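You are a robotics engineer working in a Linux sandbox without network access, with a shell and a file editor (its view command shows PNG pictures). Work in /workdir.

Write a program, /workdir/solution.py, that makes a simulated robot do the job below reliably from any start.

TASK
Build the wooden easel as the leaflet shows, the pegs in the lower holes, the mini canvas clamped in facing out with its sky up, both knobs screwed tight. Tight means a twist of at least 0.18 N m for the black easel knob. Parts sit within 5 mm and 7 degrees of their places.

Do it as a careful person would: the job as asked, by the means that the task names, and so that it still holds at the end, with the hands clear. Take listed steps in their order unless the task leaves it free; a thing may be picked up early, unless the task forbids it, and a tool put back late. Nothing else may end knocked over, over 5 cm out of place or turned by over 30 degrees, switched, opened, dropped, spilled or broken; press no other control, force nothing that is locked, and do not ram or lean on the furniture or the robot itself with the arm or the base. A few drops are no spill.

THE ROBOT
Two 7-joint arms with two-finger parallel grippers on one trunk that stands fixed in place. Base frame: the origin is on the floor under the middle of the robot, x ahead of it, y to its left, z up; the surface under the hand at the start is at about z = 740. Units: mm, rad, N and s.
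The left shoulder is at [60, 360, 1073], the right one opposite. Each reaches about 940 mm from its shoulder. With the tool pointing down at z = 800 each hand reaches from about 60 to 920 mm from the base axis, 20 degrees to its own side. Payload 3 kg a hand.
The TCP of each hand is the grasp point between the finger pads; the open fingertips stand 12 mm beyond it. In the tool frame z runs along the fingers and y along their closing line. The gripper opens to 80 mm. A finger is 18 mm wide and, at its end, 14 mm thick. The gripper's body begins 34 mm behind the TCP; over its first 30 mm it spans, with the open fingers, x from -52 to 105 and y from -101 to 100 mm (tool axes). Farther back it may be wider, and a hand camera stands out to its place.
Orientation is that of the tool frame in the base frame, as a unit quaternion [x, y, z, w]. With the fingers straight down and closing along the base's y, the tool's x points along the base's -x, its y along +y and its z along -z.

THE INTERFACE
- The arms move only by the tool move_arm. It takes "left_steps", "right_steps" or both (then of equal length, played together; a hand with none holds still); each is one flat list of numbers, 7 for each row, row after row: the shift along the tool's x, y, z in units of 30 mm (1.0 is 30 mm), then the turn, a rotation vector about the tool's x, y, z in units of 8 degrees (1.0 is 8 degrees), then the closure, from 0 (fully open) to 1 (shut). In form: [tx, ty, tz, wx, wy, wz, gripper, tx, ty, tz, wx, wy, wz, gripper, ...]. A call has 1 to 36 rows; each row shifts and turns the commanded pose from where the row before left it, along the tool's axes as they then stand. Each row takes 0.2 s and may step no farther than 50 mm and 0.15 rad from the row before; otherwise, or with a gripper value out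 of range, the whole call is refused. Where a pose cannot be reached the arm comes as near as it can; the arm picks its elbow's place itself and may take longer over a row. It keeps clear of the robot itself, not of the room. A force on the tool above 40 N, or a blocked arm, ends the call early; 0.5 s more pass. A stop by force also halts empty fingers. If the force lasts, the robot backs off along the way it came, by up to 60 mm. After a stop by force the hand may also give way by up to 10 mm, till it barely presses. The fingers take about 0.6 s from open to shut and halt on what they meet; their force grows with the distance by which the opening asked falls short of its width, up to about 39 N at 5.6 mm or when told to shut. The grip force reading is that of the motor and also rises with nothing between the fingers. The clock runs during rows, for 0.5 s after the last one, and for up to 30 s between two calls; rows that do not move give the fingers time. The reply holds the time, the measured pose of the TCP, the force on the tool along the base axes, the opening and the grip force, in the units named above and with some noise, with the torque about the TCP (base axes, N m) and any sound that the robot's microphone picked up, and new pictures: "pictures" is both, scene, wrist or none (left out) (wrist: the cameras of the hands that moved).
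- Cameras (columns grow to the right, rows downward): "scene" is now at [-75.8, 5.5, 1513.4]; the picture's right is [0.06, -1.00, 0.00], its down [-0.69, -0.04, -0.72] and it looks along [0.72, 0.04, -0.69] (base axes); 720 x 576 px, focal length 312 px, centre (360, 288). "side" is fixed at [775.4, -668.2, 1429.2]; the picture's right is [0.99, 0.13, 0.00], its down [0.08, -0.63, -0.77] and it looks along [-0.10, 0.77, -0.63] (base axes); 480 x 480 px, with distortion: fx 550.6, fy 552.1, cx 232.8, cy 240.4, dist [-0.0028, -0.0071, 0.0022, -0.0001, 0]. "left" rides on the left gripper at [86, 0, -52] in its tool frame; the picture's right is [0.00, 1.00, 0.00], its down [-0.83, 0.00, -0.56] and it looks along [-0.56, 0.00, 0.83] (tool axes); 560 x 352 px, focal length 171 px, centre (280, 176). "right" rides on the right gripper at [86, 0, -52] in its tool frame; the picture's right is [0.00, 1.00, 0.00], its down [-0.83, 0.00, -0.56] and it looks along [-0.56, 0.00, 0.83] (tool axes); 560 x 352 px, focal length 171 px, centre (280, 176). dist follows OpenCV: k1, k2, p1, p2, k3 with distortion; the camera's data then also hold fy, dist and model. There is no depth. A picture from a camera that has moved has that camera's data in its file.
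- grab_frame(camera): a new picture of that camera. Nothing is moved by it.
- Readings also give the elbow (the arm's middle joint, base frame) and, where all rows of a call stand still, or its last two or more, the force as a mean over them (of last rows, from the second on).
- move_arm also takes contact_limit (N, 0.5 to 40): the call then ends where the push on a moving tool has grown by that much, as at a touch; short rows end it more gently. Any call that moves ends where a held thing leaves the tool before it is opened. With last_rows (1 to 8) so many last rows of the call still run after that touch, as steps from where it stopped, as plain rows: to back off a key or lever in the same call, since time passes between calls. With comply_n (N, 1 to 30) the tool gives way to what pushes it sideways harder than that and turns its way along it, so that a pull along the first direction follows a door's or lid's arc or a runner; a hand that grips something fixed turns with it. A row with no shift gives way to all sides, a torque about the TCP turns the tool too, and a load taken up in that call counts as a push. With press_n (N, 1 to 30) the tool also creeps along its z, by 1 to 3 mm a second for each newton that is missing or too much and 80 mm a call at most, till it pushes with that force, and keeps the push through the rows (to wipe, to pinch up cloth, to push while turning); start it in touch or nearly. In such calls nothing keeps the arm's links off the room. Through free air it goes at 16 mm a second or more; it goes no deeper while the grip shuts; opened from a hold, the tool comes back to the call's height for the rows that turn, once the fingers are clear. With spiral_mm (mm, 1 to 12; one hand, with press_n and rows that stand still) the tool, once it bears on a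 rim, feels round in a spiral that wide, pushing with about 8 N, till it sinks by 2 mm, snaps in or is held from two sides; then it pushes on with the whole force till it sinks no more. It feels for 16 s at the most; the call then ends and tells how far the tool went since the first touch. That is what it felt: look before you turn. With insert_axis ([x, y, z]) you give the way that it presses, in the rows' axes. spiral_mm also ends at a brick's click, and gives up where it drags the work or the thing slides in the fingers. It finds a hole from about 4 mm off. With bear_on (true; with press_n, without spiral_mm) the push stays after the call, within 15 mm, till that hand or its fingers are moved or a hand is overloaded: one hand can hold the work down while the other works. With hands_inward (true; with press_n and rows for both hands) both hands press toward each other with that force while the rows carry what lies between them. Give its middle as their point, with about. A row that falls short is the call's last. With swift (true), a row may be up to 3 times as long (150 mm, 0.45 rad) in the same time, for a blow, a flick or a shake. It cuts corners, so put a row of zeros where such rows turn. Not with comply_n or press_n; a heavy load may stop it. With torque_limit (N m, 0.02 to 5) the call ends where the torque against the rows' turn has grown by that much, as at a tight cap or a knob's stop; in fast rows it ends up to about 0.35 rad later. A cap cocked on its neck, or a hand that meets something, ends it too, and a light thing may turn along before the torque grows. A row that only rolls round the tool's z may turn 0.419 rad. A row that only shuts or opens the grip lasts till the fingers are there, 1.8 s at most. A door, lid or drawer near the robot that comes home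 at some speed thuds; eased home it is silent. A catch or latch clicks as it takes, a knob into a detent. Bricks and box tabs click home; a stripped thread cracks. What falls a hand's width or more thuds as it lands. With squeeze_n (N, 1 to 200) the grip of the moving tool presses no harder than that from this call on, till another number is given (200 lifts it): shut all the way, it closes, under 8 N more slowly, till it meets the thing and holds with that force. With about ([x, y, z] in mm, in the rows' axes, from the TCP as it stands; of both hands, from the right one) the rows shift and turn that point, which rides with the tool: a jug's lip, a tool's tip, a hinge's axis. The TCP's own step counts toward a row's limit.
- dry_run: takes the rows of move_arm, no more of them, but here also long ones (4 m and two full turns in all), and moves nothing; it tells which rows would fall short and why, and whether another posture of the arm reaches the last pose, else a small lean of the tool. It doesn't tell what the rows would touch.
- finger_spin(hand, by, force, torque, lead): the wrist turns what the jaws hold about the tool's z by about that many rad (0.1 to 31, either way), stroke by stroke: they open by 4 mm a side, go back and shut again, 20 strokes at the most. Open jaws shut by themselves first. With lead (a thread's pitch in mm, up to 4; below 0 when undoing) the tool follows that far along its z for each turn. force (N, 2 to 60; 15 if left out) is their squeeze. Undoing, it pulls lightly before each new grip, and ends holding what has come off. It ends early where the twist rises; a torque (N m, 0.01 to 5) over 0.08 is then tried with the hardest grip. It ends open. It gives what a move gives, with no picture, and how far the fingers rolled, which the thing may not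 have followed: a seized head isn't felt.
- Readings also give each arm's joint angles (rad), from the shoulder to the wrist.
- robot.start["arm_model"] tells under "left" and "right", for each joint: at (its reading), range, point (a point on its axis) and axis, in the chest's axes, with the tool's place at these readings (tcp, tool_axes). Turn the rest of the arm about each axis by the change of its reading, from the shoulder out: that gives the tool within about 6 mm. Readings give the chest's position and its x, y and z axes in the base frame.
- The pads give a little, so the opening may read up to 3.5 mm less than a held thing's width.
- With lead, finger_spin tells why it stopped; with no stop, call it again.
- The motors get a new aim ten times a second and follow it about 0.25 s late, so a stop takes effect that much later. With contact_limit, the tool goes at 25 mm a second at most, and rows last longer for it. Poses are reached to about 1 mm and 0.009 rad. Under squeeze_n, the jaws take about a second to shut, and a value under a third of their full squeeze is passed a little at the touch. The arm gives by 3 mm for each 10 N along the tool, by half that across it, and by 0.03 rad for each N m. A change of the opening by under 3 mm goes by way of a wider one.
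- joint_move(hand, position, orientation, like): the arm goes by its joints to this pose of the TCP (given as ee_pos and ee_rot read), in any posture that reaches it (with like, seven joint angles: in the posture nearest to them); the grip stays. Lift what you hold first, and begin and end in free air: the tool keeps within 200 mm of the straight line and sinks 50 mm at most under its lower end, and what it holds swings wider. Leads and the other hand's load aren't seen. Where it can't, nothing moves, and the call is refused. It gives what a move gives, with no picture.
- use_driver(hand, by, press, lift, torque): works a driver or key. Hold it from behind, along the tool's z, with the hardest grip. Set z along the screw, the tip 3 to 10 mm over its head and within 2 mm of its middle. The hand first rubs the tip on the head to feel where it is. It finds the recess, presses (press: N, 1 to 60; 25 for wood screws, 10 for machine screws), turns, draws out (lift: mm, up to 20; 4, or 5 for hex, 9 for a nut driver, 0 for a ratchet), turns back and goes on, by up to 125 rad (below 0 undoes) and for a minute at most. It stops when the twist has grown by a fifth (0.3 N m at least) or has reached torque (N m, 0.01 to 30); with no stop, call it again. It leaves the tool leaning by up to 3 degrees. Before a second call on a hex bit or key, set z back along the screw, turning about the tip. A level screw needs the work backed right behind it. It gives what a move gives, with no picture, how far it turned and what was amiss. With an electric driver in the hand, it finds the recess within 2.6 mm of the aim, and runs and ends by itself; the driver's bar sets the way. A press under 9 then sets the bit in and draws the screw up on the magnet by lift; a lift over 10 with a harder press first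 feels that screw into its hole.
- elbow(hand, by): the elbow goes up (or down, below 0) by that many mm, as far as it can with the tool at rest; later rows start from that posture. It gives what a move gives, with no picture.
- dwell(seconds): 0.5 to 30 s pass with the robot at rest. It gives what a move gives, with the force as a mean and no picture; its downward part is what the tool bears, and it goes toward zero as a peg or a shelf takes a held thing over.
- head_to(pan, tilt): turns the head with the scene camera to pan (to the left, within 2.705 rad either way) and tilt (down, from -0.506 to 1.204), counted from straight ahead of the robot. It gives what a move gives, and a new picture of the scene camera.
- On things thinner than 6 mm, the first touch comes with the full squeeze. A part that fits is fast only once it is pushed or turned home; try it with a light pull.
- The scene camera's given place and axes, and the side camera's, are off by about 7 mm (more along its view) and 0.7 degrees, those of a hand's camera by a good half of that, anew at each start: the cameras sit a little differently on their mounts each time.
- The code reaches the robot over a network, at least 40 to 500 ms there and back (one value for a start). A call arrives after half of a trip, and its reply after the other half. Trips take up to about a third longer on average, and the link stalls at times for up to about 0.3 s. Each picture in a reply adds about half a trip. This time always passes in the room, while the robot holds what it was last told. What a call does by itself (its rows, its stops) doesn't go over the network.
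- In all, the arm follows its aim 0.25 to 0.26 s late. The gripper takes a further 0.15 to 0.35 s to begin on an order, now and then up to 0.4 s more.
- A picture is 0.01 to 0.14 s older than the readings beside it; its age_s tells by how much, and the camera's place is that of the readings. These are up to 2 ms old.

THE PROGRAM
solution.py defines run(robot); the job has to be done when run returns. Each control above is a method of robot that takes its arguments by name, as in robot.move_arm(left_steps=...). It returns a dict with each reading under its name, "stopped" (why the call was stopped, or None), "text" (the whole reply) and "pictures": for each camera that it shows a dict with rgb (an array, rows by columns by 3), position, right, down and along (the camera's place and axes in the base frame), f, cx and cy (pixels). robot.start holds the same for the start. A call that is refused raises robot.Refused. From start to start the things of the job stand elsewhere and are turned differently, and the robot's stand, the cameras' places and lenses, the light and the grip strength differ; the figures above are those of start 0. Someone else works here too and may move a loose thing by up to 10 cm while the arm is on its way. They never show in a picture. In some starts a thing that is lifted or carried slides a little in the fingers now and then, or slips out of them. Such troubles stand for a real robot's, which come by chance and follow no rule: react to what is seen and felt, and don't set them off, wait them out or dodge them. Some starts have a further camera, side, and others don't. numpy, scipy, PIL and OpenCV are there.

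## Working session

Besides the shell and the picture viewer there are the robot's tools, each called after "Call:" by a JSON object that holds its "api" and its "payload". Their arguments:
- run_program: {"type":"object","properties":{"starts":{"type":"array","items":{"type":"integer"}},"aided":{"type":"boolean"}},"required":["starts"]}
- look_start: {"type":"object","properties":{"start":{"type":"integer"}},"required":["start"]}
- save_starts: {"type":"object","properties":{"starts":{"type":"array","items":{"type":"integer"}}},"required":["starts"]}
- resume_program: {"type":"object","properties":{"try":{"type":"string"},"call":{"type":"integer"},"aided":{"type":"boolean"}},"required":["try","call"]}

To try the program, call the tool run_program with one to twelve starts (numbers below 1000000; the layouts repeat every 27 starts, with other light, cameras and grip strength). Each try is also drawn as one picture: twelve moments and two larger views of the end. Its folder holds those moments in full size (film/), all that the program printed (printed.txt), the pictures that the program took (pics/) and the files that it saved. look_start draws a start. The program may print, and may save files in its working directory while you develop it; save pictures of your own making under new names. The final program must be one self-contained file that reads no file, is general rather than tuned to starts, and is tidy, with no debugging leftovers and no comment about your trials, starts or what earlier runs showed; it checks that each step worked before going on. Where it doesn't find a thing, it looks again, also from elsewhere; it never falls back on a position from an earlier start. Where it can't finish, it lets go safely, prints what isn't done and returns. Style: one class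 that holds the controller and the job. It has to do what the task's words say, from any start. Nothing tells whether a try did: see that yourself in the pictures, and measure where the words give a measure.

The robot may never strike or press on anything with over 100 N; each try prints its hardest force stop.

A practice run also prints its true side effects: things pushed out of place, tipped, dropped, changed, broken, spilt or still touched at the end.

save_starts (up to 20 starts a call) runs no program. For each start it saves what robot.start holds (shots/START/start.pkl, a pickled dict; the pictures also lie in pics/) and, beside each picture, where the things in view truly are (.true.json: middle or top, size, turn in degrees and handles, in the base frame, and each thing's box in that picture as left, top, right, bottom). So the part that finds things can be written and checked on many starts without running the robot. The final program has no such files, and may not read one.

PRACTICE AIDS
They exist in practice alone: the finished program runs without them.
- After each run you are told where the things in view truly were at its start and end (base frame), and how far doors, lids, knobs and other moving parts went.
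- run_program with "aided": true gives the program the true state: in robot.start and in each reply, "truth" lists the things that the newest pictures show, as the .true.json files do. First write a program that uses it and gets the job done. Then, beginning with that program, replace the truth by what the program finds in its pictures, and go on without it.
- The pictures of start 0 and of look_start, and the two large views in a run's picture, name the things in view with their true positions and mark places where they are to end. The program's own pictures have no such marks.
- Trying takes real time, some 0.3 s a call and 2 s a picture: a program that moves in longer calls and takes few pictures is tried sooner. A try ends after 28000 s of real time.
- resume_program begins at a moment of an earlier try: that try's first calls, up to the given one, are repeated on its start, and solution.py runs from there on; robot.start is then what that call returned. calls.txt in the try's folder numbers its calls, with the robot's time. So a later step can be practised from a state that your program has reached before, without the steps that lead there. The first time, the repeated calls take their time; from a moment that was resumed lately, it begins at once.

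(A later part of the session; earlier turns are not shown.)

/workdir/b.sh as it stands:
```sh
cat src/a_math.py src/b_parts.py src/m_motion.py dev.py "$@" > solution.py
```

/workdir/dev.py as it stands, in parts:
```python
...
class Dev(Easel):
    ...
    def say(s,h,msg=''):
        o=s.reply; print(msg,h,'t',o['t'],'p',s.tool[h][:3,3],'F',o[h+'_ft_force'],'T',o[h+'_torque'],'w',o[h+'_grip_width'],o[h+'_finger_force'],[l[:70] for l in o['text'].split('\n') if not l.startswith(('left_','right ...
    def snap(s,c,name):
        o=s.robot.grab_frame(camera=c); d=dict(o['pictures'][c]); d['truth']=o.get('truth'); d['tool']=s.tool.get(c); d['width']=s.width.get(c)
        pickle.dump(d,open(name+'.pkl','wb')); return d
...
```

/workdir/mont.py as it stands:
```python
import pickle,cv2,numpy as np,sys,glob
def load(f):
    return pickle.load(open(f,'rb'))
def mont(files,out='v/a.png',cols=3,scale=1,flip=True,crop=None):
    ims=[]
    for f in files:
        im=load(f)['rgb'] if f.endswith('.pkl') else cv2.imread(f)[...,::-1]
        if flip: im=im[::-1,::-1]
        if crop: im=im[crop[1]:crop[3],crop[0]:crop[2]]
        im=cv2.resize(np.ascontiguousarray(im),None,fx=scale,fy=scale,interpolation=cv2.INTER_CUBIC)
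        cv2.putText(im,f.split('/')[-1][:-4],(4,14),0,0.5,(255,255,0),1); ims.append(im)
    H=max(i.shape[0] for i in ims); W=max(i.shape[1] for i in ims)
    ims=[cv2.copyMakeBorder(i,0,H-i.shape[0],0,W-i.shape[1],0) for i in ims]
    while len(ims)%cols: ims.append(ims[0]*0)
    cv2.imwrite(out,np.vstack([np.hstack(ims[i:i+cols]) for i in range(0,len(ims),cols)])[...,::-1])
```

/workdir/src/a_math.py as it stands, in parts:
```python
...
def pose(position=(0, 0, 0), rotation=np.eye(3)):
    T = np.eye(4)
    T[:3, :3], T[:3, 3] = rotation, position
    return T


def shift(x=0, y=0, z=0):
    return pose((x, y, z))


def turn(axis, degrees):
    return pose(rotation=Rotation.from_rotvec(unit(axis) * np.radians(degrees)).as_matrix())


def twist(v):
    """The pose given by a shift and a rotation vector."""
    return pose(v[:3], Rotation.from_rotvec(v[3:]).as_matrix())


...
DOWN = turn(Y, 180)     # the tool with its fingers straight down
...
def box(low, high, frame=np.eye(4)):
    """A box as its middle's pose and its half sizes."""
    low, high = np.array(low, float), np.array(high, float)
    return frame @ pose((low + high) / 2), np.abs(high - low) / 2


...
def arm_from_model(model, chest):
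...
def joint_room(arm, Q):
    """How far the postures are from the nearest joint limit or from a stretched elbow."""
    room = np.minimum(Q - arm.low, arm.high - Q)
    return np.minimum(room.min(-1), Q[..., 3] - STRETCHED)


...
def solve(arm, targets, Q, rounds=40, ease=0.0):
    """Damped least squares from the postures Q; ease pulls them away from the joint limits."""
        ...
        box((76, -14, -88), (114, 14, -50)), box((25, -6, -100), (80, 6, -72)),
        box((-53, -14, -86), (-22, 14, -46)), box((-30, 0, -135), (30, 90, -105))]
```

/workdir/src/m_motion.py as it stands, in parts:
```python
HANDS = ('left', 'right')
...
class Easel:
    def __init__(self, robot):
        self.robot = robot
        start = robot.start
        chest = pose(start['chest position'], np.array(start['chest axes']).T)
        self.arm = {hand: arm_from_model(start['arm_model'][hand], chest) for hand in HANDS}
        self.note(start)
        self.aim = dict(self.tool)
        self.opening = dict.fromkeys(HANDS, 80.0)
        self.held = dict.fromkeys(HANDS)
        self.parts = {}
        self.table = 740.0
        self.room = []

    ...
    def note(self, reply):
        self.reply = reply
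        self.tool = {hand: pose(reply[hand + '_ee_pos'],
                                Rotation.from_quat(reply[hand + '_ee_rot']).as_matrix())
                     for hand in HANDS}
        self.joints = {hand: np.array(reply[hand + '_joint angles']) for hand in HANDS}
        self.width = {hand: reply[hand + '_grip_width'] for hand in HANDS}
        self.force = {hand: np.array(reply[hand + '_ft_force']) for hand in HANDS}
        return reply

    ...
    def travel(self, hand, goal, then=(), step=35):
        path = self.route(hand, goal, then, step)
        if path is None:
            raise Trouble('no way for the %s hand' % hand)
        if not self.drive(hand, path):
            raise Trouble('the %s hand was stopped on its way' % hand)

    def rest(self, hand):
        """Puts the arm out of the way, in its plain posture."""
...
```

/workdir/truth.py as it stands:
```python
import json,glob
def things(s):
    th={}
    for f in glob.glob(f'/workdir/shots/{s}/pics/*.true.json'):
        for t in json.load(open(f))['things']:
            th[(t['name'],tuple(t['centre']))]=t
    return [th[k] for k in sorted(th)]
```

View /workdir/v/m.png

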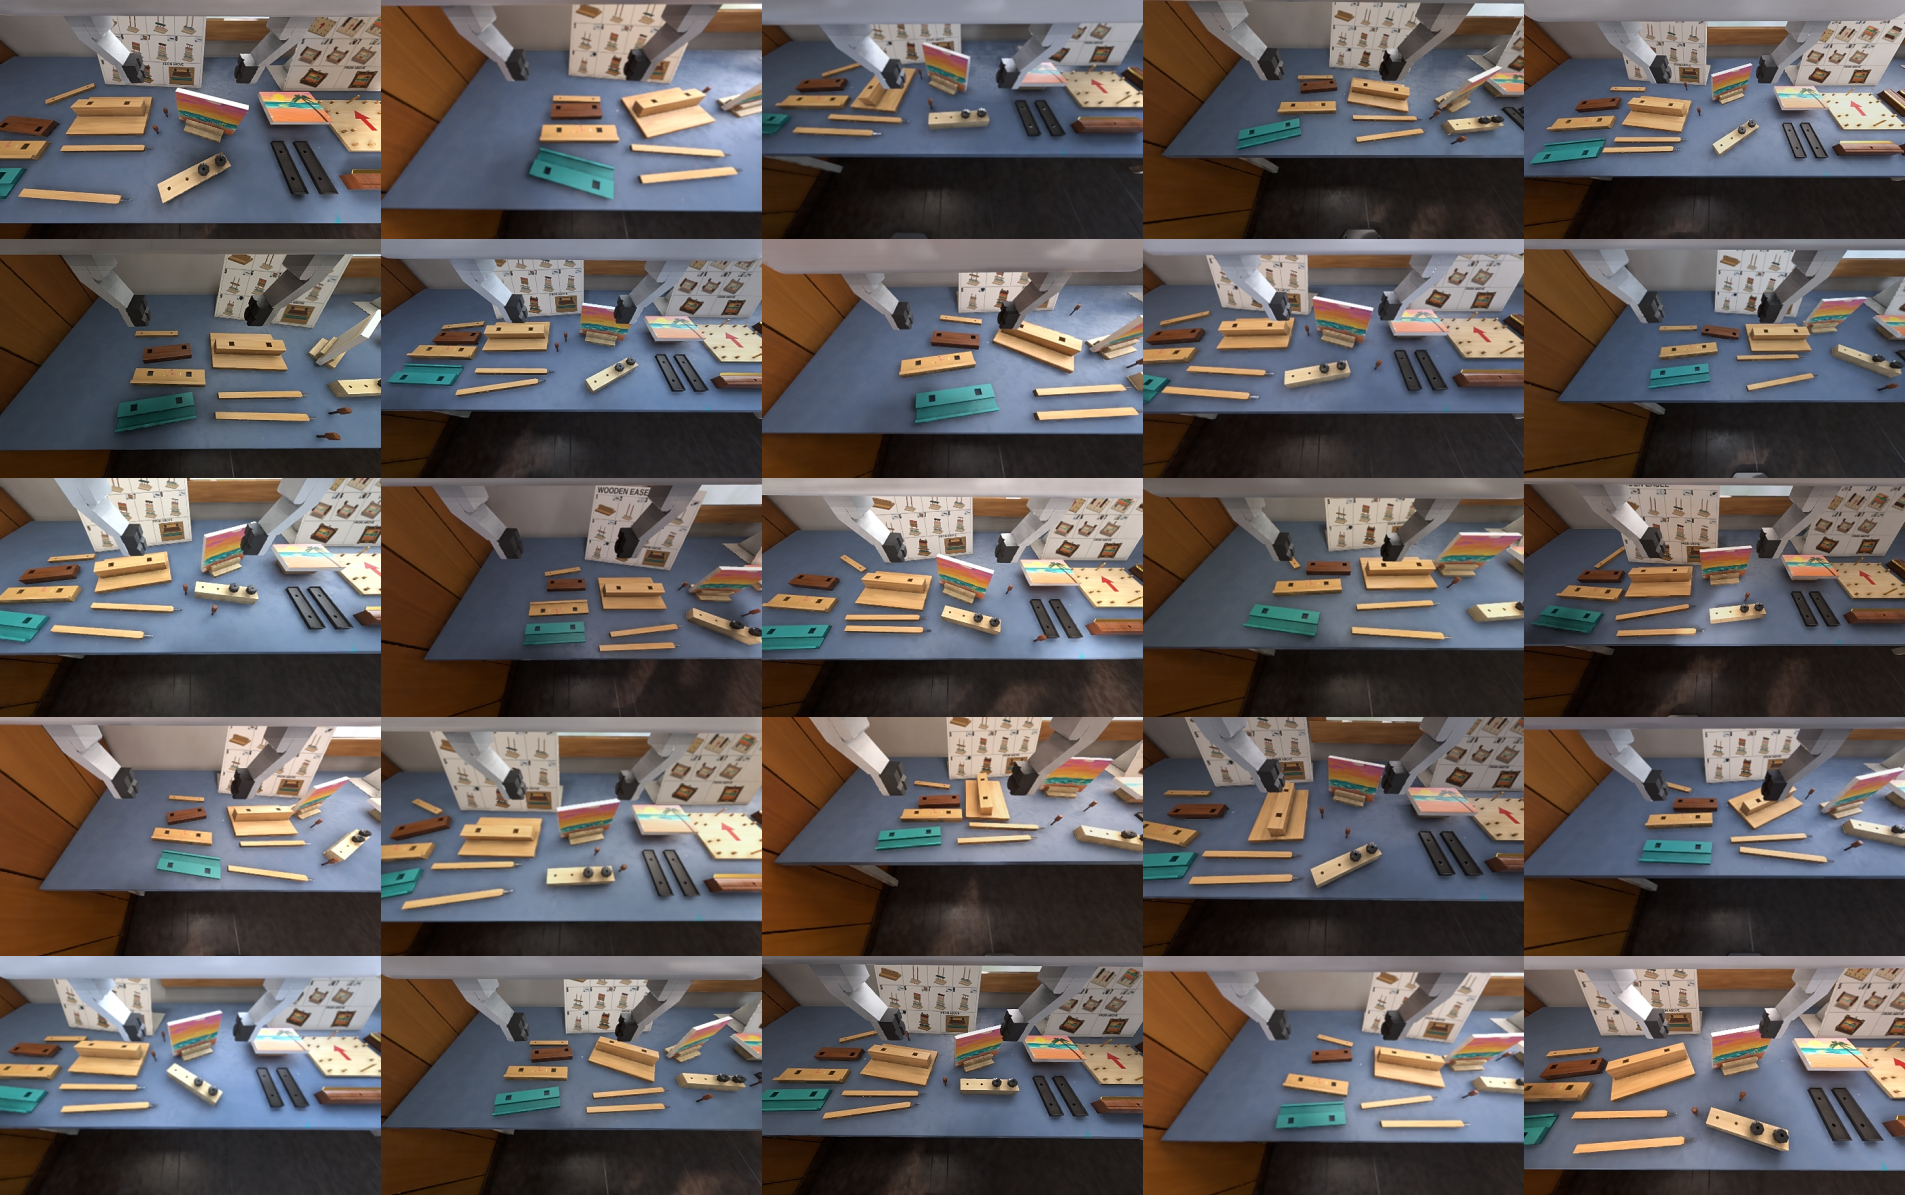

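```bash
cd /workdir && sed -n 1,60p fit1.py | cut -c1-260; python - <<'EOF'
import pickle,numpy as np
from truth import things
st=pickle.load(open('/workdir/shots/3/start.pkl','rb')); print({k:v for k,v in st['pictures']['left'].items() if k!='rgb'})
print(sorted((round(pickle.load(open(f'/workdir/shots/{L}/start.pkl','rb'))['pictures']['left']['f'])) for L in range(27)))
print([(t['centre'],t['yaw'],t['tilt'],t.get('size')) for L in range(0,27,3) for t in things(L) if t['name']=='leaflet' and t['centre'][1]>-350])
EOF
```

```text
from geo import *
import glob,sys
def base(p):
    M=T(Rx(-p['a']),(0,p['yr'],p['zr'])); L,W=p['L'],p['W']
    E=boxedges((-120,-80,0),(120,80,p['t']))+tr(M,[e for e in boxedges((-L/2,-W/2,-30),(L/2,W/2,0)) if max(e[0][2],e[1][2])==0]+rect(p['s'],p['yh'],0,p['h'],p['h'])+rect(-p['s'],p['yh'],0,p['h'],p['h']))
    return E,[(I,(-120,-80,0),(120,80,p['t'])),(M,(-L/2,-W/2,-50),(L/2,W/2,0))]
def trough(p):
    W=p['W']/2; L=p['L']; H=p['H']
    E=prism([(-W,0),(W,0),(W,H),(p['b'],H),(p['b'],p['fl']),(-W+p['lip'],p['fl']),(-W+p['lip'],p['lh']),(-W,p['lh'])],L)+rect(p['s'],p['yh'],H,p['h'],p['hy'])+rect(-p['s'],p['yh'],H,p['h'],p['hy'])
    return E,[(I,(-L/2,p['b'],0),(L/2,W,H)),(I,(-L/2,-W,0),(L/2,W,p['fl'])),(I,(-L/2,-W,0),(L/2,-W+p['lip'],p['lh']))]
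def ledge(p):
    W=p['W']/2; L=p['L']; H=p['H']
    E=prism([(-W,0),(W,0),(W,H),(-W+p['lip'],H),(-W+p['lip'],p['lh']),(-W,p['lh'])],L)+rect(p['s'],p['yh'],H,p['h'],p['hy'])+rect(-p['s'],p['yh'],H,p['h'],p['hy'])
    return E,[(I,(-L/2,-W,0),(L/2,W,H)),(I,(-L/2,-W,0),(L/2,-W+p['lip'],p['lh']))]
def clamp(p):
    W=p['W']/2; L=p['L']; H=p['H']; b=p['b']
    E=prism([(-W,0),(-W+p['lip'],0),(-W+p['lip'],b),(W,b),(W,H),(-W,H)],L)+rect(p['s'],p['yh'],H,p['h'],p['hy'])+rect(-p['s'],p['yh'],H,p['h'],p['hy'])
    M=T(Rx(p['a']),(0,0,p['dz']))
    return tr(M,E),[(M,(-L/2,-W,b),(L/2,W,H)),(M,(-L/2,-W,0),(L/2,-W+p['lip'],H))]
def crown(p):
    lo,hi=(-p['L']/2,-p['W']/2,0),(p['L']/2,p['W']/2,p['H'])
    return boxedges(lo,hi)+sum((circ((s*p['s'],0,p['H']),p['r'],(1,0,0),(0,1,0)) for s in(1,-1)),[]),[(I,lo,hi)]
def upright(p):
    # x along the length, stud at -x
    a=p['W']/2; L=130; c=-L+p['c']; k=p['k']/2
    sq=lambda x,a:[(x,-a,8-a),(x,a,8-a),(x,a,8+a),(x,-a,8+a)]
    A,B,C=np.array(sq(p['x0'],a)),np.array(sq(c,a)),np.array(sq(p['x1'],k))
    E=loop(A)+list(zip(A,B))+list(zip(B,C))+loop(C)
    for s in(1,-1):
        for h in('h1','h2'): E+=circ((p[h],s*a,8),p['r'],(1,0,0),(0,0,1),8)
    E+=[(np.array([p['x2'],-2,8.]),np.array([p['x2'],2,8.]))]
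    return E,[(I,(c,-a,0),(p['x0'],a,16)),(I,(p['x1'],-k,8-k),(0,k,8+k))]
def block(p):
    lo,hi=(-90,-20,0),(90,20,p['H'])
    return boxedges(lo,hi)+sum((circ((p[k],0,p['H']),p['r'],(1,0,0),(0,1,0)) for k in('h1','h2')),[]),[(I,lo,hi),(I,(6,-15,30),(84,15,54))]
SH=dict(base=(base,dict(a=10,yr=12,zr=55.6,L=220,W=40,t=16,s=60,yh=0,h=17)),
 trough=(trough,dict(W=68,L=200,H=14,b=-2,fl=4,lip=5,lh=14,s=60,yh=16,h=17,hy=17)),
 ledge=(ledge,dict(W=53,L=220,H=17,lip=7,lh=23,s=60,yh=10,h=17,hy=17)),
 clamp=(clamp,dict(W=53,L=164,H=23,b=6,lip=7,s=60,yh=10,h=17,hy=17,a=0,dz=0)),
 crown=(crown,dict(W=24,L=170,H=12,s=60,r=4)),
 upright=(upright,dict(W=16,c=26,k=9,x0=130,x1=-110,x2=-130,h1=68,h2=46,r=3.4)),
 block=(block,dict(H=32,h1=-68,h2=-23,r=4)))
NM={'easel base':'base','brush trough':'trough','canvas ledge':'ledge','dark canvas clamp':'clamp','crown rail':'crown','easel upright':'upright','fittings block':'block'}
def run(files,hands,out):
    V=[pickle.load(open(f,'rb')) for f in files]
    objs={}
    for d in V:
        d['img']=d['rgb'].astype(np.float32); d['objs']=[]
        for t in d['truth']:
            if t['name'] in NM:
                k=(NM[t['name']],)+tuple(t['centre'][:2]); objs[k]=t; d['objs'].append(k)
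    X={}
    for k,t in objs.items():
        X[k,0],X[k,1],X[k,2]=t['centre'][0],t['centre'][1],t['yaw']
    for h in set(hands):
        for i in range(6): X[h,i]=0.
    for n,(f,p) in SH.items():
        for a,v in p.items(): X[n,a]=v
    keys=list(X); x=np.array([X[k] for k in keys],float); x0=x.copy()
    sig=np.array([0.3 if isinstance(k[0],tuple) else (4 if k[1]<3 else 0.4) if k[0] in hands else 5 for k in keys])
{'position': array([ 394.1,  190.4, 1113.3]), 'right': array([-8.e-04,  1.e+00,  8.e-04]), 'down': array([8.273e-01, 2.000e-04, 5.618e-01]), 'along': array([ 0.5618,  0.0011, -0.8273]), 'f': 171.2, 'cx': 280.0, 'cy': 176.0, 'age_s': 0.044}
[171, 171, 171, 171, 171, 171, 171, 171, 171, 171, 171, 171, 171, 171, 171, 171, 171, 171, 171, 171, 171, 171, 171, 171, 171, 171, 171]
[]
```

```bash
cd /workdir && cat > fake.py <<'EOF'
import pickle
class Fake:
    """kinematics only"""
    class Refused(Exception): pass
    def __init__(s,L):
        s.start=st=pickle.load(open(f'/workdir/shots/{L}/start.pkl','rb')); e=Easel.__new__(Easel); e.note(st)
        chest=pose(st['chest position'],np.array(st['chest axes']).T)
        s.arm={h:arm_from_model(st['arm_model'][h],chest) for h in HANDS}; s.q=dict(e.joints); s.T=dict(e.tool); s.w=dict(e.width); s.t=0; s.least=9; s.short=0
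    def reply(s):
        o=dict(t=s.t,stopped=None,text='')
        for h in HANDS:
            o.update({h+'_ee_pos':s.T[h][:3,3].copy(),h+'_ee_rot':Rotation.from_matrix(s.T[h][:3,:3]).as_quat(),h+'_joint angles':s.q[h],h+'_grip_width':s.w[h],h+'_ft_force':[0,0,0],h+'_torque':[0,0,0],h+'_finger_force':0})
        return o
    def move_arm(s,left_steps=None,right_steps=None,**k):
        for h,rows in(('left',left_steps),('right',right_steps)):
            if rows:
                for r in np.reshape(rows,(-1,7)):
                    assert np.linalg.norm(r[:3])*30<=50 and np.radians(np.linalg.norm(r[3:6])*8)<=0.15,r
                    s.T[h]=s.T[h]@twist(np.r_[r[:3]*30,np.radians(r[3:6]*8)]); q,ok=solve(s.arm[h],s.T[h],s.q[h],12); s.q[h]=q[0]; s.w[h]=80*(1-r[6]); s.t+=.2
                    s.short+=not ok[0]; s.least=min(s.least,joint_room(s.arm[h],q)[0])
        s.t+=.8; return s.reply()
    def joint_move(s,hand,position,orientation,like=None):
        s.T[hand]=pose(position,Rotation.from_quat(orientation).as_matrix()); s.q[hand]=solve(s.arm[hand],s.T[hand],like)[0][0]; s.t+=3; return s.reply()
EOF
cat > e14.py <<'EOF'
STATIONS={'left':[(520,380,320,0,0),(520,80,320,0,10),(680,130,290,-90,34),(850,130,300,180,30),(860,400,300,180,30),(660,540,300,-90,20)],
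          'right':[(520,-330,320,0,0),(520,-60,320,0,10),(680,-120,290,90,34),(850,-130,300,180,30),(870,-380,300,180,30),(640,-400,300,90,25)]}
def station(s,x,y,z,az,tilt): return shift(x,y,s.table+z)@turn(Z,az)@DOWN@turn(Y,tilt)@shift(-86,0,52)
def run(robot):
    s=Dev(robot); s.room=[box((500,-900,740),(1100,900,900)),box((1000,-900,740),(1200,900,1050))]
    s.rest('right')
    for h in HANDS:
        for i,st in enumerate(STATIONS[h]):
            try: s.travel(h,station(s,*st))
            except Trouble as e: print(h,i,e); continue
            if hasattr(robot,'grab_frame'): s.snap(h,'%s%d'%(h,i))
            else: print(h,i,s.joints[h],s.reply['t'])
        s.rest(h)
    if hasattr(robot,'grab_frame'): pickle.dump({k:v for k,v in robot.start.items() if k!='truth'},open('start.pkl','wb'))
EOF
cat > t_fake.py <<'EOF'
import sys,time
exec(''.join(open(f).read() for f in('src/a_math.py','src/b_parts.py','src/m_motion.py','dev.py','fake.py','e14.py')))
t=time.time(); r=Fake(0); run(r); print(r.short,r.least,time.time()-t)
EOF
python t_fake.py
```

```text
left 0 [-0.06  0.07  0.02  2.16 -0.    0.92 -0.04] 5.000000000000001
left 1 [0.24 0.34 0.24 1.8  0.   1.17 0.48] 7.8000000000000025
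left 2 [ 0.35  0.76  0.29  1.32 -0.68  1.5  -0.78] 11.799999999999992
left 3 [-0.12  0.72  0.52  1.57 -0.91  0.55 -2.24] 15.399999999999983
left 4 [-0.62  0.69  0.62  1.72 -0.76  0.39 -2.71] 17.79999999999998
left 5 [-0.4   0.32  0.3   1.97 -0.57  0.91 -1.32] 21.39999999999997
right 0 [ 0.09  0.07 -0.04  2.16  0.    0.92  0.05] 31.199999999999953
right 1 [0.35 0.36 0.15 1.76 0.03 1.18 0.49] 33.79999999999996
right 2 [ 0.42  0.77  0.21  1.29 -0.62  1.5  -0.8 ] 37.800000000000004
right 3 [-0.07  0.7   0.45  1.58 -0.85  0.52 -2.27] 41.40000000000004
right 4 [-0.52  0.69  0.55  1.69 -0.7   0.39 -2.72] 43.80000000000006
right 5 [-0.08  0.28  0.22  2.02 -0.6   1.   -1.06] 47.4000000000001
0 0.44019639126785703 2.12870717048645
```

```bash
cd /workdir && sed -i 's/box((-30, 0, -135), (30, 90, -105))/box((-30, -90, -135), (30, 90, -105))/' src/a_math.py && sh b.sh e14.py
```

```text
(no output)
```

Call:
{"api": "run_program", "payload": {"starts": [55,56,61,39,41,44,49,50,36], "aided": true}}

```text
start 55: the program ran to its end; ended at 58 s after 28 calls; force stops 0; side effects: none; picture: runs/027_start55/film.png
truly, at the start (base frame, mm): easel base middle [781.0, -15.0, 770.0], turned -76.0 degrees; easel upright middle [581.0, 3.0, 748.0], turned 95.0 degrees; ledge peg middle [850.0, -177.0, 764.0], turned -3.0 degrees; easel upright middle [639.0, 3.0, 748.0], turned 86.0 degrees; ledge peg middle [691.0, -288.0, 764.0], turned -72.0 degrees; brush trough middle [588.0, 294.0, 747.0], turned 76.0 degrees; canvas ledge middle [690.0, 275.0, 751.0], turned -90.0 degrees; dark canvas clamp middle [772.0, 282.0, 751.0], turned -89.0 degrees; crown rail middle [832.0, 280.0, 746.0], turned -92.0 degrees; mini canvas middle [806.0, -298.0, 815.0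], turned -76.0 degrees; black easel knob middle [547.0, -306.0, 782.0], turned -91.0 degrees; black easel knob middle [546.0, -354.0, 782.0], turned -91.0 degrees; fittings block middle [547.0, -286.0, 760.0], turned -91.0 degrees
truly, at the end (base frame, mm): easel base middle [781.0, -15.0, 770.0], turned -76.0 degrees; easel upright middle [581.0, 3.0, 748.0], turned 95.0 degrees; ledge peg middle [850.0, -177.0, 764.0], turned -3.0 degrees; easel upright middle [639.0, 3.0, 748.0], turned 86.0 degrees; ledge peg middle [691.0, -288.0, 764.0], turned -72.0 degrees; brush trough middle [588.0, 294.0, 747.0], turned 76.0 degrees; canvas ledge middle [690.0, 275.0, 751.0], turned -90.0 degrees; dark canvas clamp middle [772.0, 282.0, 751.0], turned -89.0 degrees; crown rail middle [832.0, 280.0, 746.0], turned -92.0 degrees; mini canvas middle [806.0, -298.0, 815.0], turned -76.0 degrees; black easel knob middle [547.0, -306.0, 782.0], turned -91.0 degrees; black easel knob middle [546.0, -354.0, 782.0], turned -91.0 degrees; fittings block middle [547.0, -286.0, 760.0], turned -91.0 degrees; black canvas cradle middle [632.0, -517.0, 748.0], turned -90.0 degrees; black canvas cradle middle [632.0, -587.0, 748.0], turned -90.0 degrees

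start 56: the program ran to its end; ended at 61 s after 28 calls; force stops 0; side effects: none; picture: runs/027_start56/film.png
truly, at the start (base frame, mm): easel base middle [777.0, -17.0, 770.0], turned -7.0 degrees; easel upright middle [573.0, 68.0, 748.0], turned 88.0 degrees; ledge peg middle [669.0, -202.0, 764.0], turned 76.0 degrees; easel upright middle [620.0, -6.0, 748.0], turned 87.0 degrees; ledge peg middle [836.0, -141.0, 764.0], turned 123.0 degrees; brush trough middle [608.0, 369.0, 747.0], turned -94.0 degrees; canvas ledge middle [695.0, 217.0, 751.0], turned -90.0 degrees; dark canvas clamp middle [784.0, 244.0, 751.0], turned -86.0 degrees; crown rail middle [900.0, 222.0, 746.0], turned -55.0 degrees; mini canvas middle [797.0, -249.0, 815.0], turned -123.0 degrees; black easel knob middle [616.0, -313.0, 782.0], turned -86.0 degrees; black easel knob middle [619.0, -361.0, 782.0], turned -86.0 degrees; fittings block middle [614.0, -293.0, 760.0], turned -86.0 degrees; slotted canvas block middle [797.0, -249.0, 757.0], turned -123.0 degrees; black canvas cradle middle [632.0, -517.0, 748.0], turned -90.0 degrees; black canvas cradle middle [632.0, -587.0, 748.0], turned -90.0 degrees
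truly, at the end (base frame, mm): easel base middle [777.0, -17.0, 770.0], turned -7.0 degrees; easel upright middle [573.0, 68.0, 748.0], turned 88.0 degrees; ledge peg middle [669.0, -202.0, 764.0], turned 76.0 degrees; easel upright middle [620.0, -6.0, 748.0], turned 87.0 degrees; ledge peg middle [836.0, -141.0, 764.0], turned 123.0 degrees; brush trough middle [608.0, 369.0, 747.0], turned -94.0 degrees; canvas ledge middle [695.0, 217.0, 751.0], turned -90.0 degrees; dark canvas clamp middle [784.0, 244.0, 751.0], turned -86.0 degrees; crown rail middle [900.0, 222.0, 746.0], turned -55.0 degrees; mini canvas middle [797.0, -249.0, 815.0], turned -123.0 degrees; black easel knob middle [616.0, -313.0, 782.0], turned -86.0 degrees; black easel knob middle [619.0, -361.0, 782.0], turned -86.0 degrees; fittings block middle [614.0, -293.0, 760.0], turned -86.0 degrees; black canvas cradle middle [632.0, -517.0, 748.0], turned -90.0 degrees; black canvas cradle middle [632.0, -587.0, 748.0], turned -90.0 degrees

start 61: the program ran to its end; ended at 56 s after 28 calls; force stops 0; side effects: none; picture: runs/027_start61/film.png
truly, at the start (base frame, mm): easel base middle [787.0, -18.0, 770.0], turned 59.0 degrees; easel upright middle [550.0, -63.0, 748.0], turned 93.0 degrees; ledge peg middle [940.0, -242.0, 764.0], turned -116.0 degrees; easel upright middle [607.0, -83.0, 748.0], turned 93.0 degrees; ledge peg middle [680.0, -268.0, 764.0], turned 164.0 degrees; brush trough middle [577.0, 255.0, 747.0], turned -82.0 degrees; canvas ledge middle [690.0, 308.0, 751.0], turned -81.0 degrees; dark canvas clamp middle [786.0, 254.0, 751.0], turned -96.0 degrees; crown rail middle [903.0, 232.0, 746.0], turned -100.0 degrees; mini canvas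 middle [761.0, -271.0, 815.0], turned -74.0 degrees; black easel knob middle [617.0, -347.0, 782.0], turned -97.0 degrees; black easel knob middle [611.0, -394.0, 782.0], turned -97.0 degrees; fittings block middle [619.0, -327.0, 760.0], turned -97.0 degrees; slotted canvas block middle [761.0, -271.0, 757.0], turned -74.0 degrees; black canvas cradle middle [632.0, -517.0, 748.0], turned -90.0 degrees; black canvas cradle middle [632.0, -587.0, 748.0], turned -90.0 degrees
truly, at the end (base frame, mm): easel base middle [787.0, -18.0, 770.0], turned 59.0 degrees; easel upright middle [550.0, -63.0, 748.0], turned 93.0 degrees; ledge peg middle [940.0, -242.0, 764.0], turned -116.0 degrees; easel upright middle [607.0, -83.0, 748.0], turned 93.0 degrees; ledge peg middle [680.0, -268.0, 764.0], turned 164.0 degrees; brush trough middle [577.0, 255.0, 747.0], turned -82.0 degrees; canvas ledge middle [690.0, 308.0, 751.0], turned -81.0 degrees; dark canvas clamp middle [786.0, 254.0, 751.0], turned -96.0 degrees; crown rail middle [903.0, 232.0, 746.0], turned -100.0 degrees; mini canvas middle [761.0, -271.0, 815.0], turned -74.0 degrees; black easel knob middle [617.0, -347.0, 782.0], turned -97.0 degrees; black easel knob middle [611.0, -394.0, 782.0], turned -97.0 degrees; fittings block middle [619.0, -327.0, 760.0], turned -97.0 degrees; black canvas cradle middle [632.0, -517.0, 748.0], turned -90.0 degrees; black canvas cradle middle [632.0, -587.0, 748.0], turned -90.0 degrees

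start 39: the program ran to its end; ended at 57 s after 28 calls; force stops 0; side effects: none; picture: runs/027_start39/film.png
truly, at the start (base frame, mm): easel base middle [747.0, -2.0, 770.0], turned -97.0 degrees; easel upright middle [589.0, -17.0, 748.0], turned 89.0 degrees; ledge peg middle [734.0, -423.0, 764.0], turned 47.0 degrees; easel upright middle [628.0, 0.0, 748.0], turned 90.0 degrees; ledge peg middle [556.0, -461.0, 764.0], turned -54.0 degrees; brush trough middle [567.0, 271.0, 747.0], turned -89.0 degrees; canvas ledge middle [684.0, 314.0, 751.0], turned -95.0 degrees; dark canvas clamp middle [781.0, 330.0, 751.0], turned -97.0 degrees; crown rail middle [898.0, 240.0, 746.0], turned -124.0 degrees; mini canvas middle [744.0, -246.0, 815.0], turned -115.0 degrees; black easel knob middle [613.0, -290.0, 782.0], turned -106.0 degrees; black easel knob middle [600.0, -336.0, 782.0], turned -106.0 degrees; fittings block middle [619.0, -271.0, 760.0], turned -106.0 degrees; slotted canvas block middle [744.0, -246.0, 757.0], turned -115.0 degrees; black canvas cradle middle [632.0, -517.0, 748.0], turned -90.0 degrees; leaflet middle [1036.0, -93.0, 873.0], turned -80.0 degrees
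truly, at the end (base frame, mm): easel base middle [747.0, -2.0, 770.0], turned -97.0 degrees; easel upright middle [589.0, -17.0, 748.0], turned 89.0 degrees; ledge peg middle [734.0, -423.0, 764.0], turned 47.0 degrees; easel upright middle [628.0, 0.0, 748.0], turned 90.0 degrees; ledge peg middle [556.0, -461.0, 764.0], turned -54.0 degrees; brush trough middle [567.0, 271.0, 747.0], turned -89.0 degrees; canvas ledge middle [684.0, 314.0, 751.0], turned -95.0 degrees; dark canvas clamp middle [781.0, 330.0, 751.0], turned -97.0 degrees; crown rail middle [898.0, 240.0, 746.0], turned -124.0 degrees; mini canvas middle [744.0, -246.0, 815.0], turned -115.0 degrees; black easel knob middle [613.0, -290.0, 782.0], turned -106.0 degrees; black easel knob middle [600.0, -336.0, 782.0], turned -106.0 degrees; black canvas cradle middle [632.0, -517.0, 748.0], turned -90.0 degrees; fittings block middle [619.0, -271.0, 760.0], turned -106.0 degrees; black canvas cradle middle [632.0, -587.0, 748.0], turned -90.0 degrees

start 41: the program ran to its end; ended at 60 s after 28 calls; force stops 0; side effects: none; picture: runs/027_start41/film.png
truly, at the start (base frame, mm): easel base middle [755.0, 12.0, 770.0], turned -88.0 degrees; easel upright middle [542.0, -37.0, 748.0], turned 92.0 degrees; ledge peg middle [665.0, -316.0, 764.0], turned -31.0 degrees; easel upright middle [614.0, -6.0, 748.0], turned 101.0 degrees; ledge peg middle [902.0, -288.0, 764.0], turned 152.0 degrees; brush trough middle [589.0, 285.0, 747.0], turned -98.0 degrees; canvas ledge middle [691.0, 264.0, 751.0], turned -95.0 degrees; dark canvas clamp middle [778.0, 270.0, 751.0], turned -90.0 degrees; crown rail middle [916.0, 301.0, 746.0], turned -21.0 degrees; mini canvas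 middle [783.0, -240.0, 815.0], turned -82.0 degrees; black easel knob middle [607.0, -295.0, 782.0], turned -83.0 degrees; black easel knob middle [613.0, -343.0, 782.0], turned -83.0 degrees; fittings block middle [605.0, -275.0, 760.0], turned -83.0 degrees; slotted canvas block middle [783.0, -240.0, 757.0], turned -82.0 degrees
truly, at the end (base frame, mm): easel base middle [755.0, 12.0, 770.0], turned -88.0 degrees; easel upright middle [542.0, -37.0, 748.0], turned 92.0 degrees; ledge peg middle [665.0, -316.0, 764.0], turned -31.0 degrees; easel upright middle [614.0, -6.0, 748.0], turned 101.0 degrees; ledge peg middle [902.0, -288.0, 764.0], turned 152.0 degrees; brush trough middle [589.0, 285.0, 747.0], turned -98.0 degrees; canvas ledge middle [691.0, 264.0, 751.0], turned -95.0 degrees; dark canvas clamp middle [778.0, 270.0, 751.0], turned -90.0 degrees; crown rail middle [916.0, 301.0, 746.0], turned -21.0 degrees; mini canvas middle [783.0, -240.0, 815.0], turned -82.0 degrees; black easel knob middle [607.0, -295.0, 782.0], turned -83.0 degrees; black easel knob middle [613.0, -343.0, 782.0], turned -83.0 degrees; fittings block middle [605.0, -275.0, 760.0], turned -83.0 degrees; black canvas cradle middle [632.0, -517.0, 748.0], turned -90.0 degrees; black canvas cradle middle [632.0, -587.0, 748.0], turned -90.0 degrees

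start 44: the program ran to its end; ended at 57 s after 28 calls; force stops 0; side effects: none; picture: runs/027_start44/film.png
truly, at the start (base frame, mm): easel base middle [840.0, 165.0, 770.0], turned -4.0 degrees; easel upright middle [631.0, 154.0, 748.0], turned 93.0 degrees; ledge peg middle [769.0, -220.0, 764.0], turned -69.0 degrees; easel upright middle [685.0, 111.0, 748.0], turned 87.0 degrees; ledge peg middle [699.0, -56.0, 764.0], turned -39.0 degrees; brush trough middle [640.0, 439.0, 747.0], turned -85.0 degrees; canvas ledge middle [740.0, 375.0, 751.0], turned -90.0 degrees; dark canvas clamp middle [816.0, 352.0, 751.0], turned -87.0 degrees; crown rail middle [940.0, 396.0, 746.0], turned -102.0 degrees; mini canvas middle [892.0, -176.0, 815.0], turned -96.0 degrees; black easel knob middle [627.0, -222.0, 782.0], turned -104.0 degrees; black easel knob middle [615.0, -269.0, 782.0], turned -104.0 degrees; fittings block middle [632.0, -203.0, 760.0], turned -104.0 degrees; black canvas cradle middle [682.0, -417.0, 748.0], turned -90.0 degrees; slotted canvas block middle [892.0, -176.0, 757.0], turned -96.0 degrees; black canvas cradle middle [682.0, -487.0, 748.0], turned -90.0 degrees
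truly, at the end (base frame, mm): easel base middle [840.0, 165.0, 770.0], turned -4.0 degrees; easel upright middle [631.0, 154.0, 748.0], turned 93.0 degrees; ledge peg middle [769.0, -220.0, 764.0], turned -69.0 degrees; easel upright middle [685.0, 111.0, 748.0], turned 87.0 degrees; ledge peg middle [699.0, -56.0, 764.0], turned -39.0 degrees; brush trough middle [640.0, 439.0, 747.0], turned -85.0 degrees; canvas ledge middle [740.0, 375.0, 751.0], turned -90.0 degrees; dark canvas clamp middle [816.0, 352.0, 751.0], turned -87.0 degrees; crown rail middle [940.0, 396.0, 746.0], turned -102.0 degrees; mini canvas middle [892.0, -176.0, 815.0], turned -96.0 degrees; black easel knob middle [627.0, -222.0, 782.0], turned -104.0 degrees; black easel knob middle [615.0, -269.0, 782.0], turned -104.0 degrees; black canvas cradle middle [682.0, -417.0, 748.0], turned -90.0 degrees; black canvas cradle middle [682.0, -487.0, 748.0], turned -90.0 degrees; long molding middle [645.0, -643.0, 757.0], turned -90.0 degrees; fittings block middle [632.0, -203.0, 760.0], turned -104.0 degrees

start 49: the program ran to its end; ended at 56 s after 28 calls; force stops 0; side effects: none; picture: runs/027_start49/film.png
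truly, at the start (base frame, mm): easel base middle [757.0, 77.0, 770.0], turned -101.0 degrees; easel upright middle [577.0, 115.0, 748.0], turned 99.0 degrees; ledge peg middle [898.0, 83.0, 764.0], turned 54.0 degrees; easel upright middle [628.0, 100.0, 748.0], turned 90.0 degrees; ledge peg middle [665.0, -91.0, 764.0], turned -52.0 degrees; brush trough middle [606.0, 381.0, 747.0], turned -89.0 degrees; canvas ledge middle [695.0, 369.0, 751.0], turned -90.0 degrees; dark canvas clamp middle [799.0, 333.0, 751.0], turned 89.0 degrees; crown rail middle [919.0, 308.0, 746.0], turned -65.0 degrees; mini canvas middle [775.0, -204.0, 815.0], turned -69.0 degrees; black easel knob middle [653.0, -250.0, 782.0], turned -91.0 degrees; black easel knob middle [652.0, -298.0, 782.0], turned -91.0 degrees; fittings block middle [653.0, -230.0, 760.0], turned -91.0 degrees; slotted canvas block middle [775.0, -204.0, 757.0], turned -69.0 degrees; black canvas cradle middle [632.0, -417.0, 748.0], turned -90.0 degrees
truly, at the end (base frame, mm): easel base middle [757.0, 77.0, 770.0], turned -101.0 degrees; easel upright middle [577.0, 115.0, 748.0], turned 99.0 degrees; ledge peg middle [898.0, 83.0, 764.0], turned 54.0 degrees; easel upright middle [628.0, 100.0, 748.0], turned 90.0 degrees; ledge peg middle [665.0, -91.0, 764.0], turned -52.0 degrees; brush trough middle [606.0, 381.0, 747.0], turned -89.0 degrees; canvas ledge middle [695.0, 369.0, 751.0], turned -90.0 degrees; dark canvas clamp middle [799.0, 333.0, 751.0], turned 89.0 degrees; crown rail middle [919.0, 308.0, 746.0], turned -65.0 degrees; mini canvas middle [775.0, -204.0, 815.0], turned -69.0 degrees; black easel knob middle [653.0, -250.0, 782.0], turned -91.0 degrees; black easel knob middle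 [652.0, -298.0, 782.0], turned -91.0 degrees; black canvas cradle middle [632.0, -417.0, 748.0], turned -90.0 degrees; black canvas cradle middle [632.0, -487.0, 748.0], turned -90.0 degrees; long molding middle [595.0, -643.0, 757.0], turned -90.0 degrees; fittings block middle [653.0, -230.0, 760.0], turned -91.0 degrees

start 50: the program ran to its end; ended at 56 s after 28 calls; force stops 0; side effects: none; picture: runs/027_start50/film.png
truly, at the start (base frame, mm): easel base middle [774.0, -35.0, 770.0], turned -102.0 degrees; easel upright middle [554.0, -21.0, 748.0], turned 90.0 degrees; ledge peg middle [640.0, -189.0, 764.0], turned -39.0 degrees; easel upright middle [621.0, 32.0, 748.0], turned 97.0 degrees; ledge peg middle [806.0, -431.0, 764.0], turned -118.0 degrees; brush trough middle [581.0, 314.0, 747.0], turned 93.0 degrees; canvas ledge middle [683.0, 309.0, 751.0], turned -99.0 degrees; dark canvas clamp middle [819.0, 256.0, 751.0], turned -85.0 degrees; crown rail middle [921.0, 244.0, 746.0], turned 69.0 degrees; mini canvas middle [791.0, -274.0, 815.0], turned -87.0 degrees; black easel knob middle [678.0, -370.0, 782.0], turned -95.0 degrees; black easel knob middle [674.0, -418.0, 782.0], turned -95.0 degrees; fittings block middle [679.0, -350.0, 760.0], turned -95.0 degrees
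truly, at the end (base frame, mm): easel base middle [774.0, -35.0, 770.0], turned -102.0 degrees; easel upright middle [554.0, -21.0, 748.0], turned 90.0 degrees; ledge peg middle [640.0, -189.0, 764.0], turned -39.0 degrees; easel upright middle [621.0, 32.0, 748.0], turned 97.0 degrees; ledge peg middle [806.0, -431.0, 764.0], turned -118.0 degrees; brush trough middle [581.0, 314.0, 747.0], turned 93.0 degrees; canvas ledge middle [683.0, 309.0, 751.0], turned -99.0 degrees; dark canvas clamp middle [819.0, 256.0, 751.0], turned -85.0 degrees; crown rail middle [921.0, 244.0, 746.0], turned 69.0 degrees; mini canvas middle [791.0, -274.0, 815.0], turned -87.0 degrees; black easel knob middle [678.0, -370.0, 782.0], turned -95.0 degrees; black easel knob middle [674.0, -418.0, 782.0], turned -95.0 degrees; black canvas cradle middle [632.0, -517.0, 748.0], turned -90.0 degrees; fittings block middle [679.0, -350.0, 760.0], turned -95.0 degrees; black canvas cradle middle [632.0, -587.0, 748.0], turned -90.0 degrees

start 36: the program ran to its end; ended at 55 s after 28 calls; force stops 0; side effects: none; picture: runs/027_start36/film.png
truly, at the start (base frame, mm): easel base middle [777.0, -30.0, 770.0], turned 90.0 degrees; easel upright middle [570.0, 1.0, 748.0], turned 101.0 degrees; ledge peg middle [542.0, -306.0, 764.0], turned 62.0 degrees; easel upright middle [667.0, 20.0, 748.0], turned 91.0 degrees; ledge peg middle [898.0, -75.0, 764.0], turned -118.0 degrees; brush trough middle [592.0, 355.0, 747.0], turned -83.0 degrees; canvas ledge middle [701.0, 336.0, 751.0], turned -83.0 degrees; dark canvas clamp middle [804.0, 207.0, 751.0], turned 79.0 degrees; crown rail middle [836.0, 403.0, 746.0], turned 92.0 degrees; mini canvas middle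 [852.0, -265.0, 815.0], turned -84.0 degrees; black easel knob middle [640.0, -334.0, 782.0], turned -123.0 degrees; black easel knob middle [614.0, -375.0, 782.0], turned -123.0 degrees; fittings block middle [650.0, -318.0, 760.0], turned -123.0 degrees; slotted canvas block middle [852.0, -265.0, 757.0], turned -84.0 degrees
truly, at the end (base frame, mm): easel base middle [777.0, -30.0, 770.0], turned 90.0 degrees; easel upright middle [570.0, 1.0, 748.0], turned 101.0 degrees; ledge peg middle [542.0, -306.0, 764.0], turned 62.0 degrees; easel upright middle [667.0, 20.0, 748.0], turned 91.0 degrees; ledge peg middle [898.0, -75.0, 764.0], turned -118.0 degrees; brush trough middle [592.0, 355.0, 747.0], turned -83.0 degrees; canvas ledge middle [701.0, 336.0, 751.0], turned -83.0 degrees; dark canvas clamp middle [804.0, 207.0, 751.0], turned 79.0 degrees; crown rail middle [836.0, 403.0, 746.0], turned 92.0 degrees; mini canvas middle [852.0, -265.0, 815.0], turned -84.0 degrees; black easel knob middle [640.0, -334.0, 782.0], turned -123.0 degrees; black easel knob middle [614.0, -375.0, 782.0], turned -123.0 degrees; black canvas cradle middle [632.0, -517.0, 748.0], turned -90.0 degrees; fittings block middle [650.0, -318.0, 760.0], turned -123.0 degrees; black canvas cradle middle [632.0, -587.0, 748.0], turned -90.0 degrees
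```

```bash
cd /workdir; python -c "
from mont import *
mont(['runs/027_start61/%s%d.pkl'%(h,i) for h in('left','right') for i in range(6)],'v/a.png',3,1,False)"
```

```text
(no output)
```

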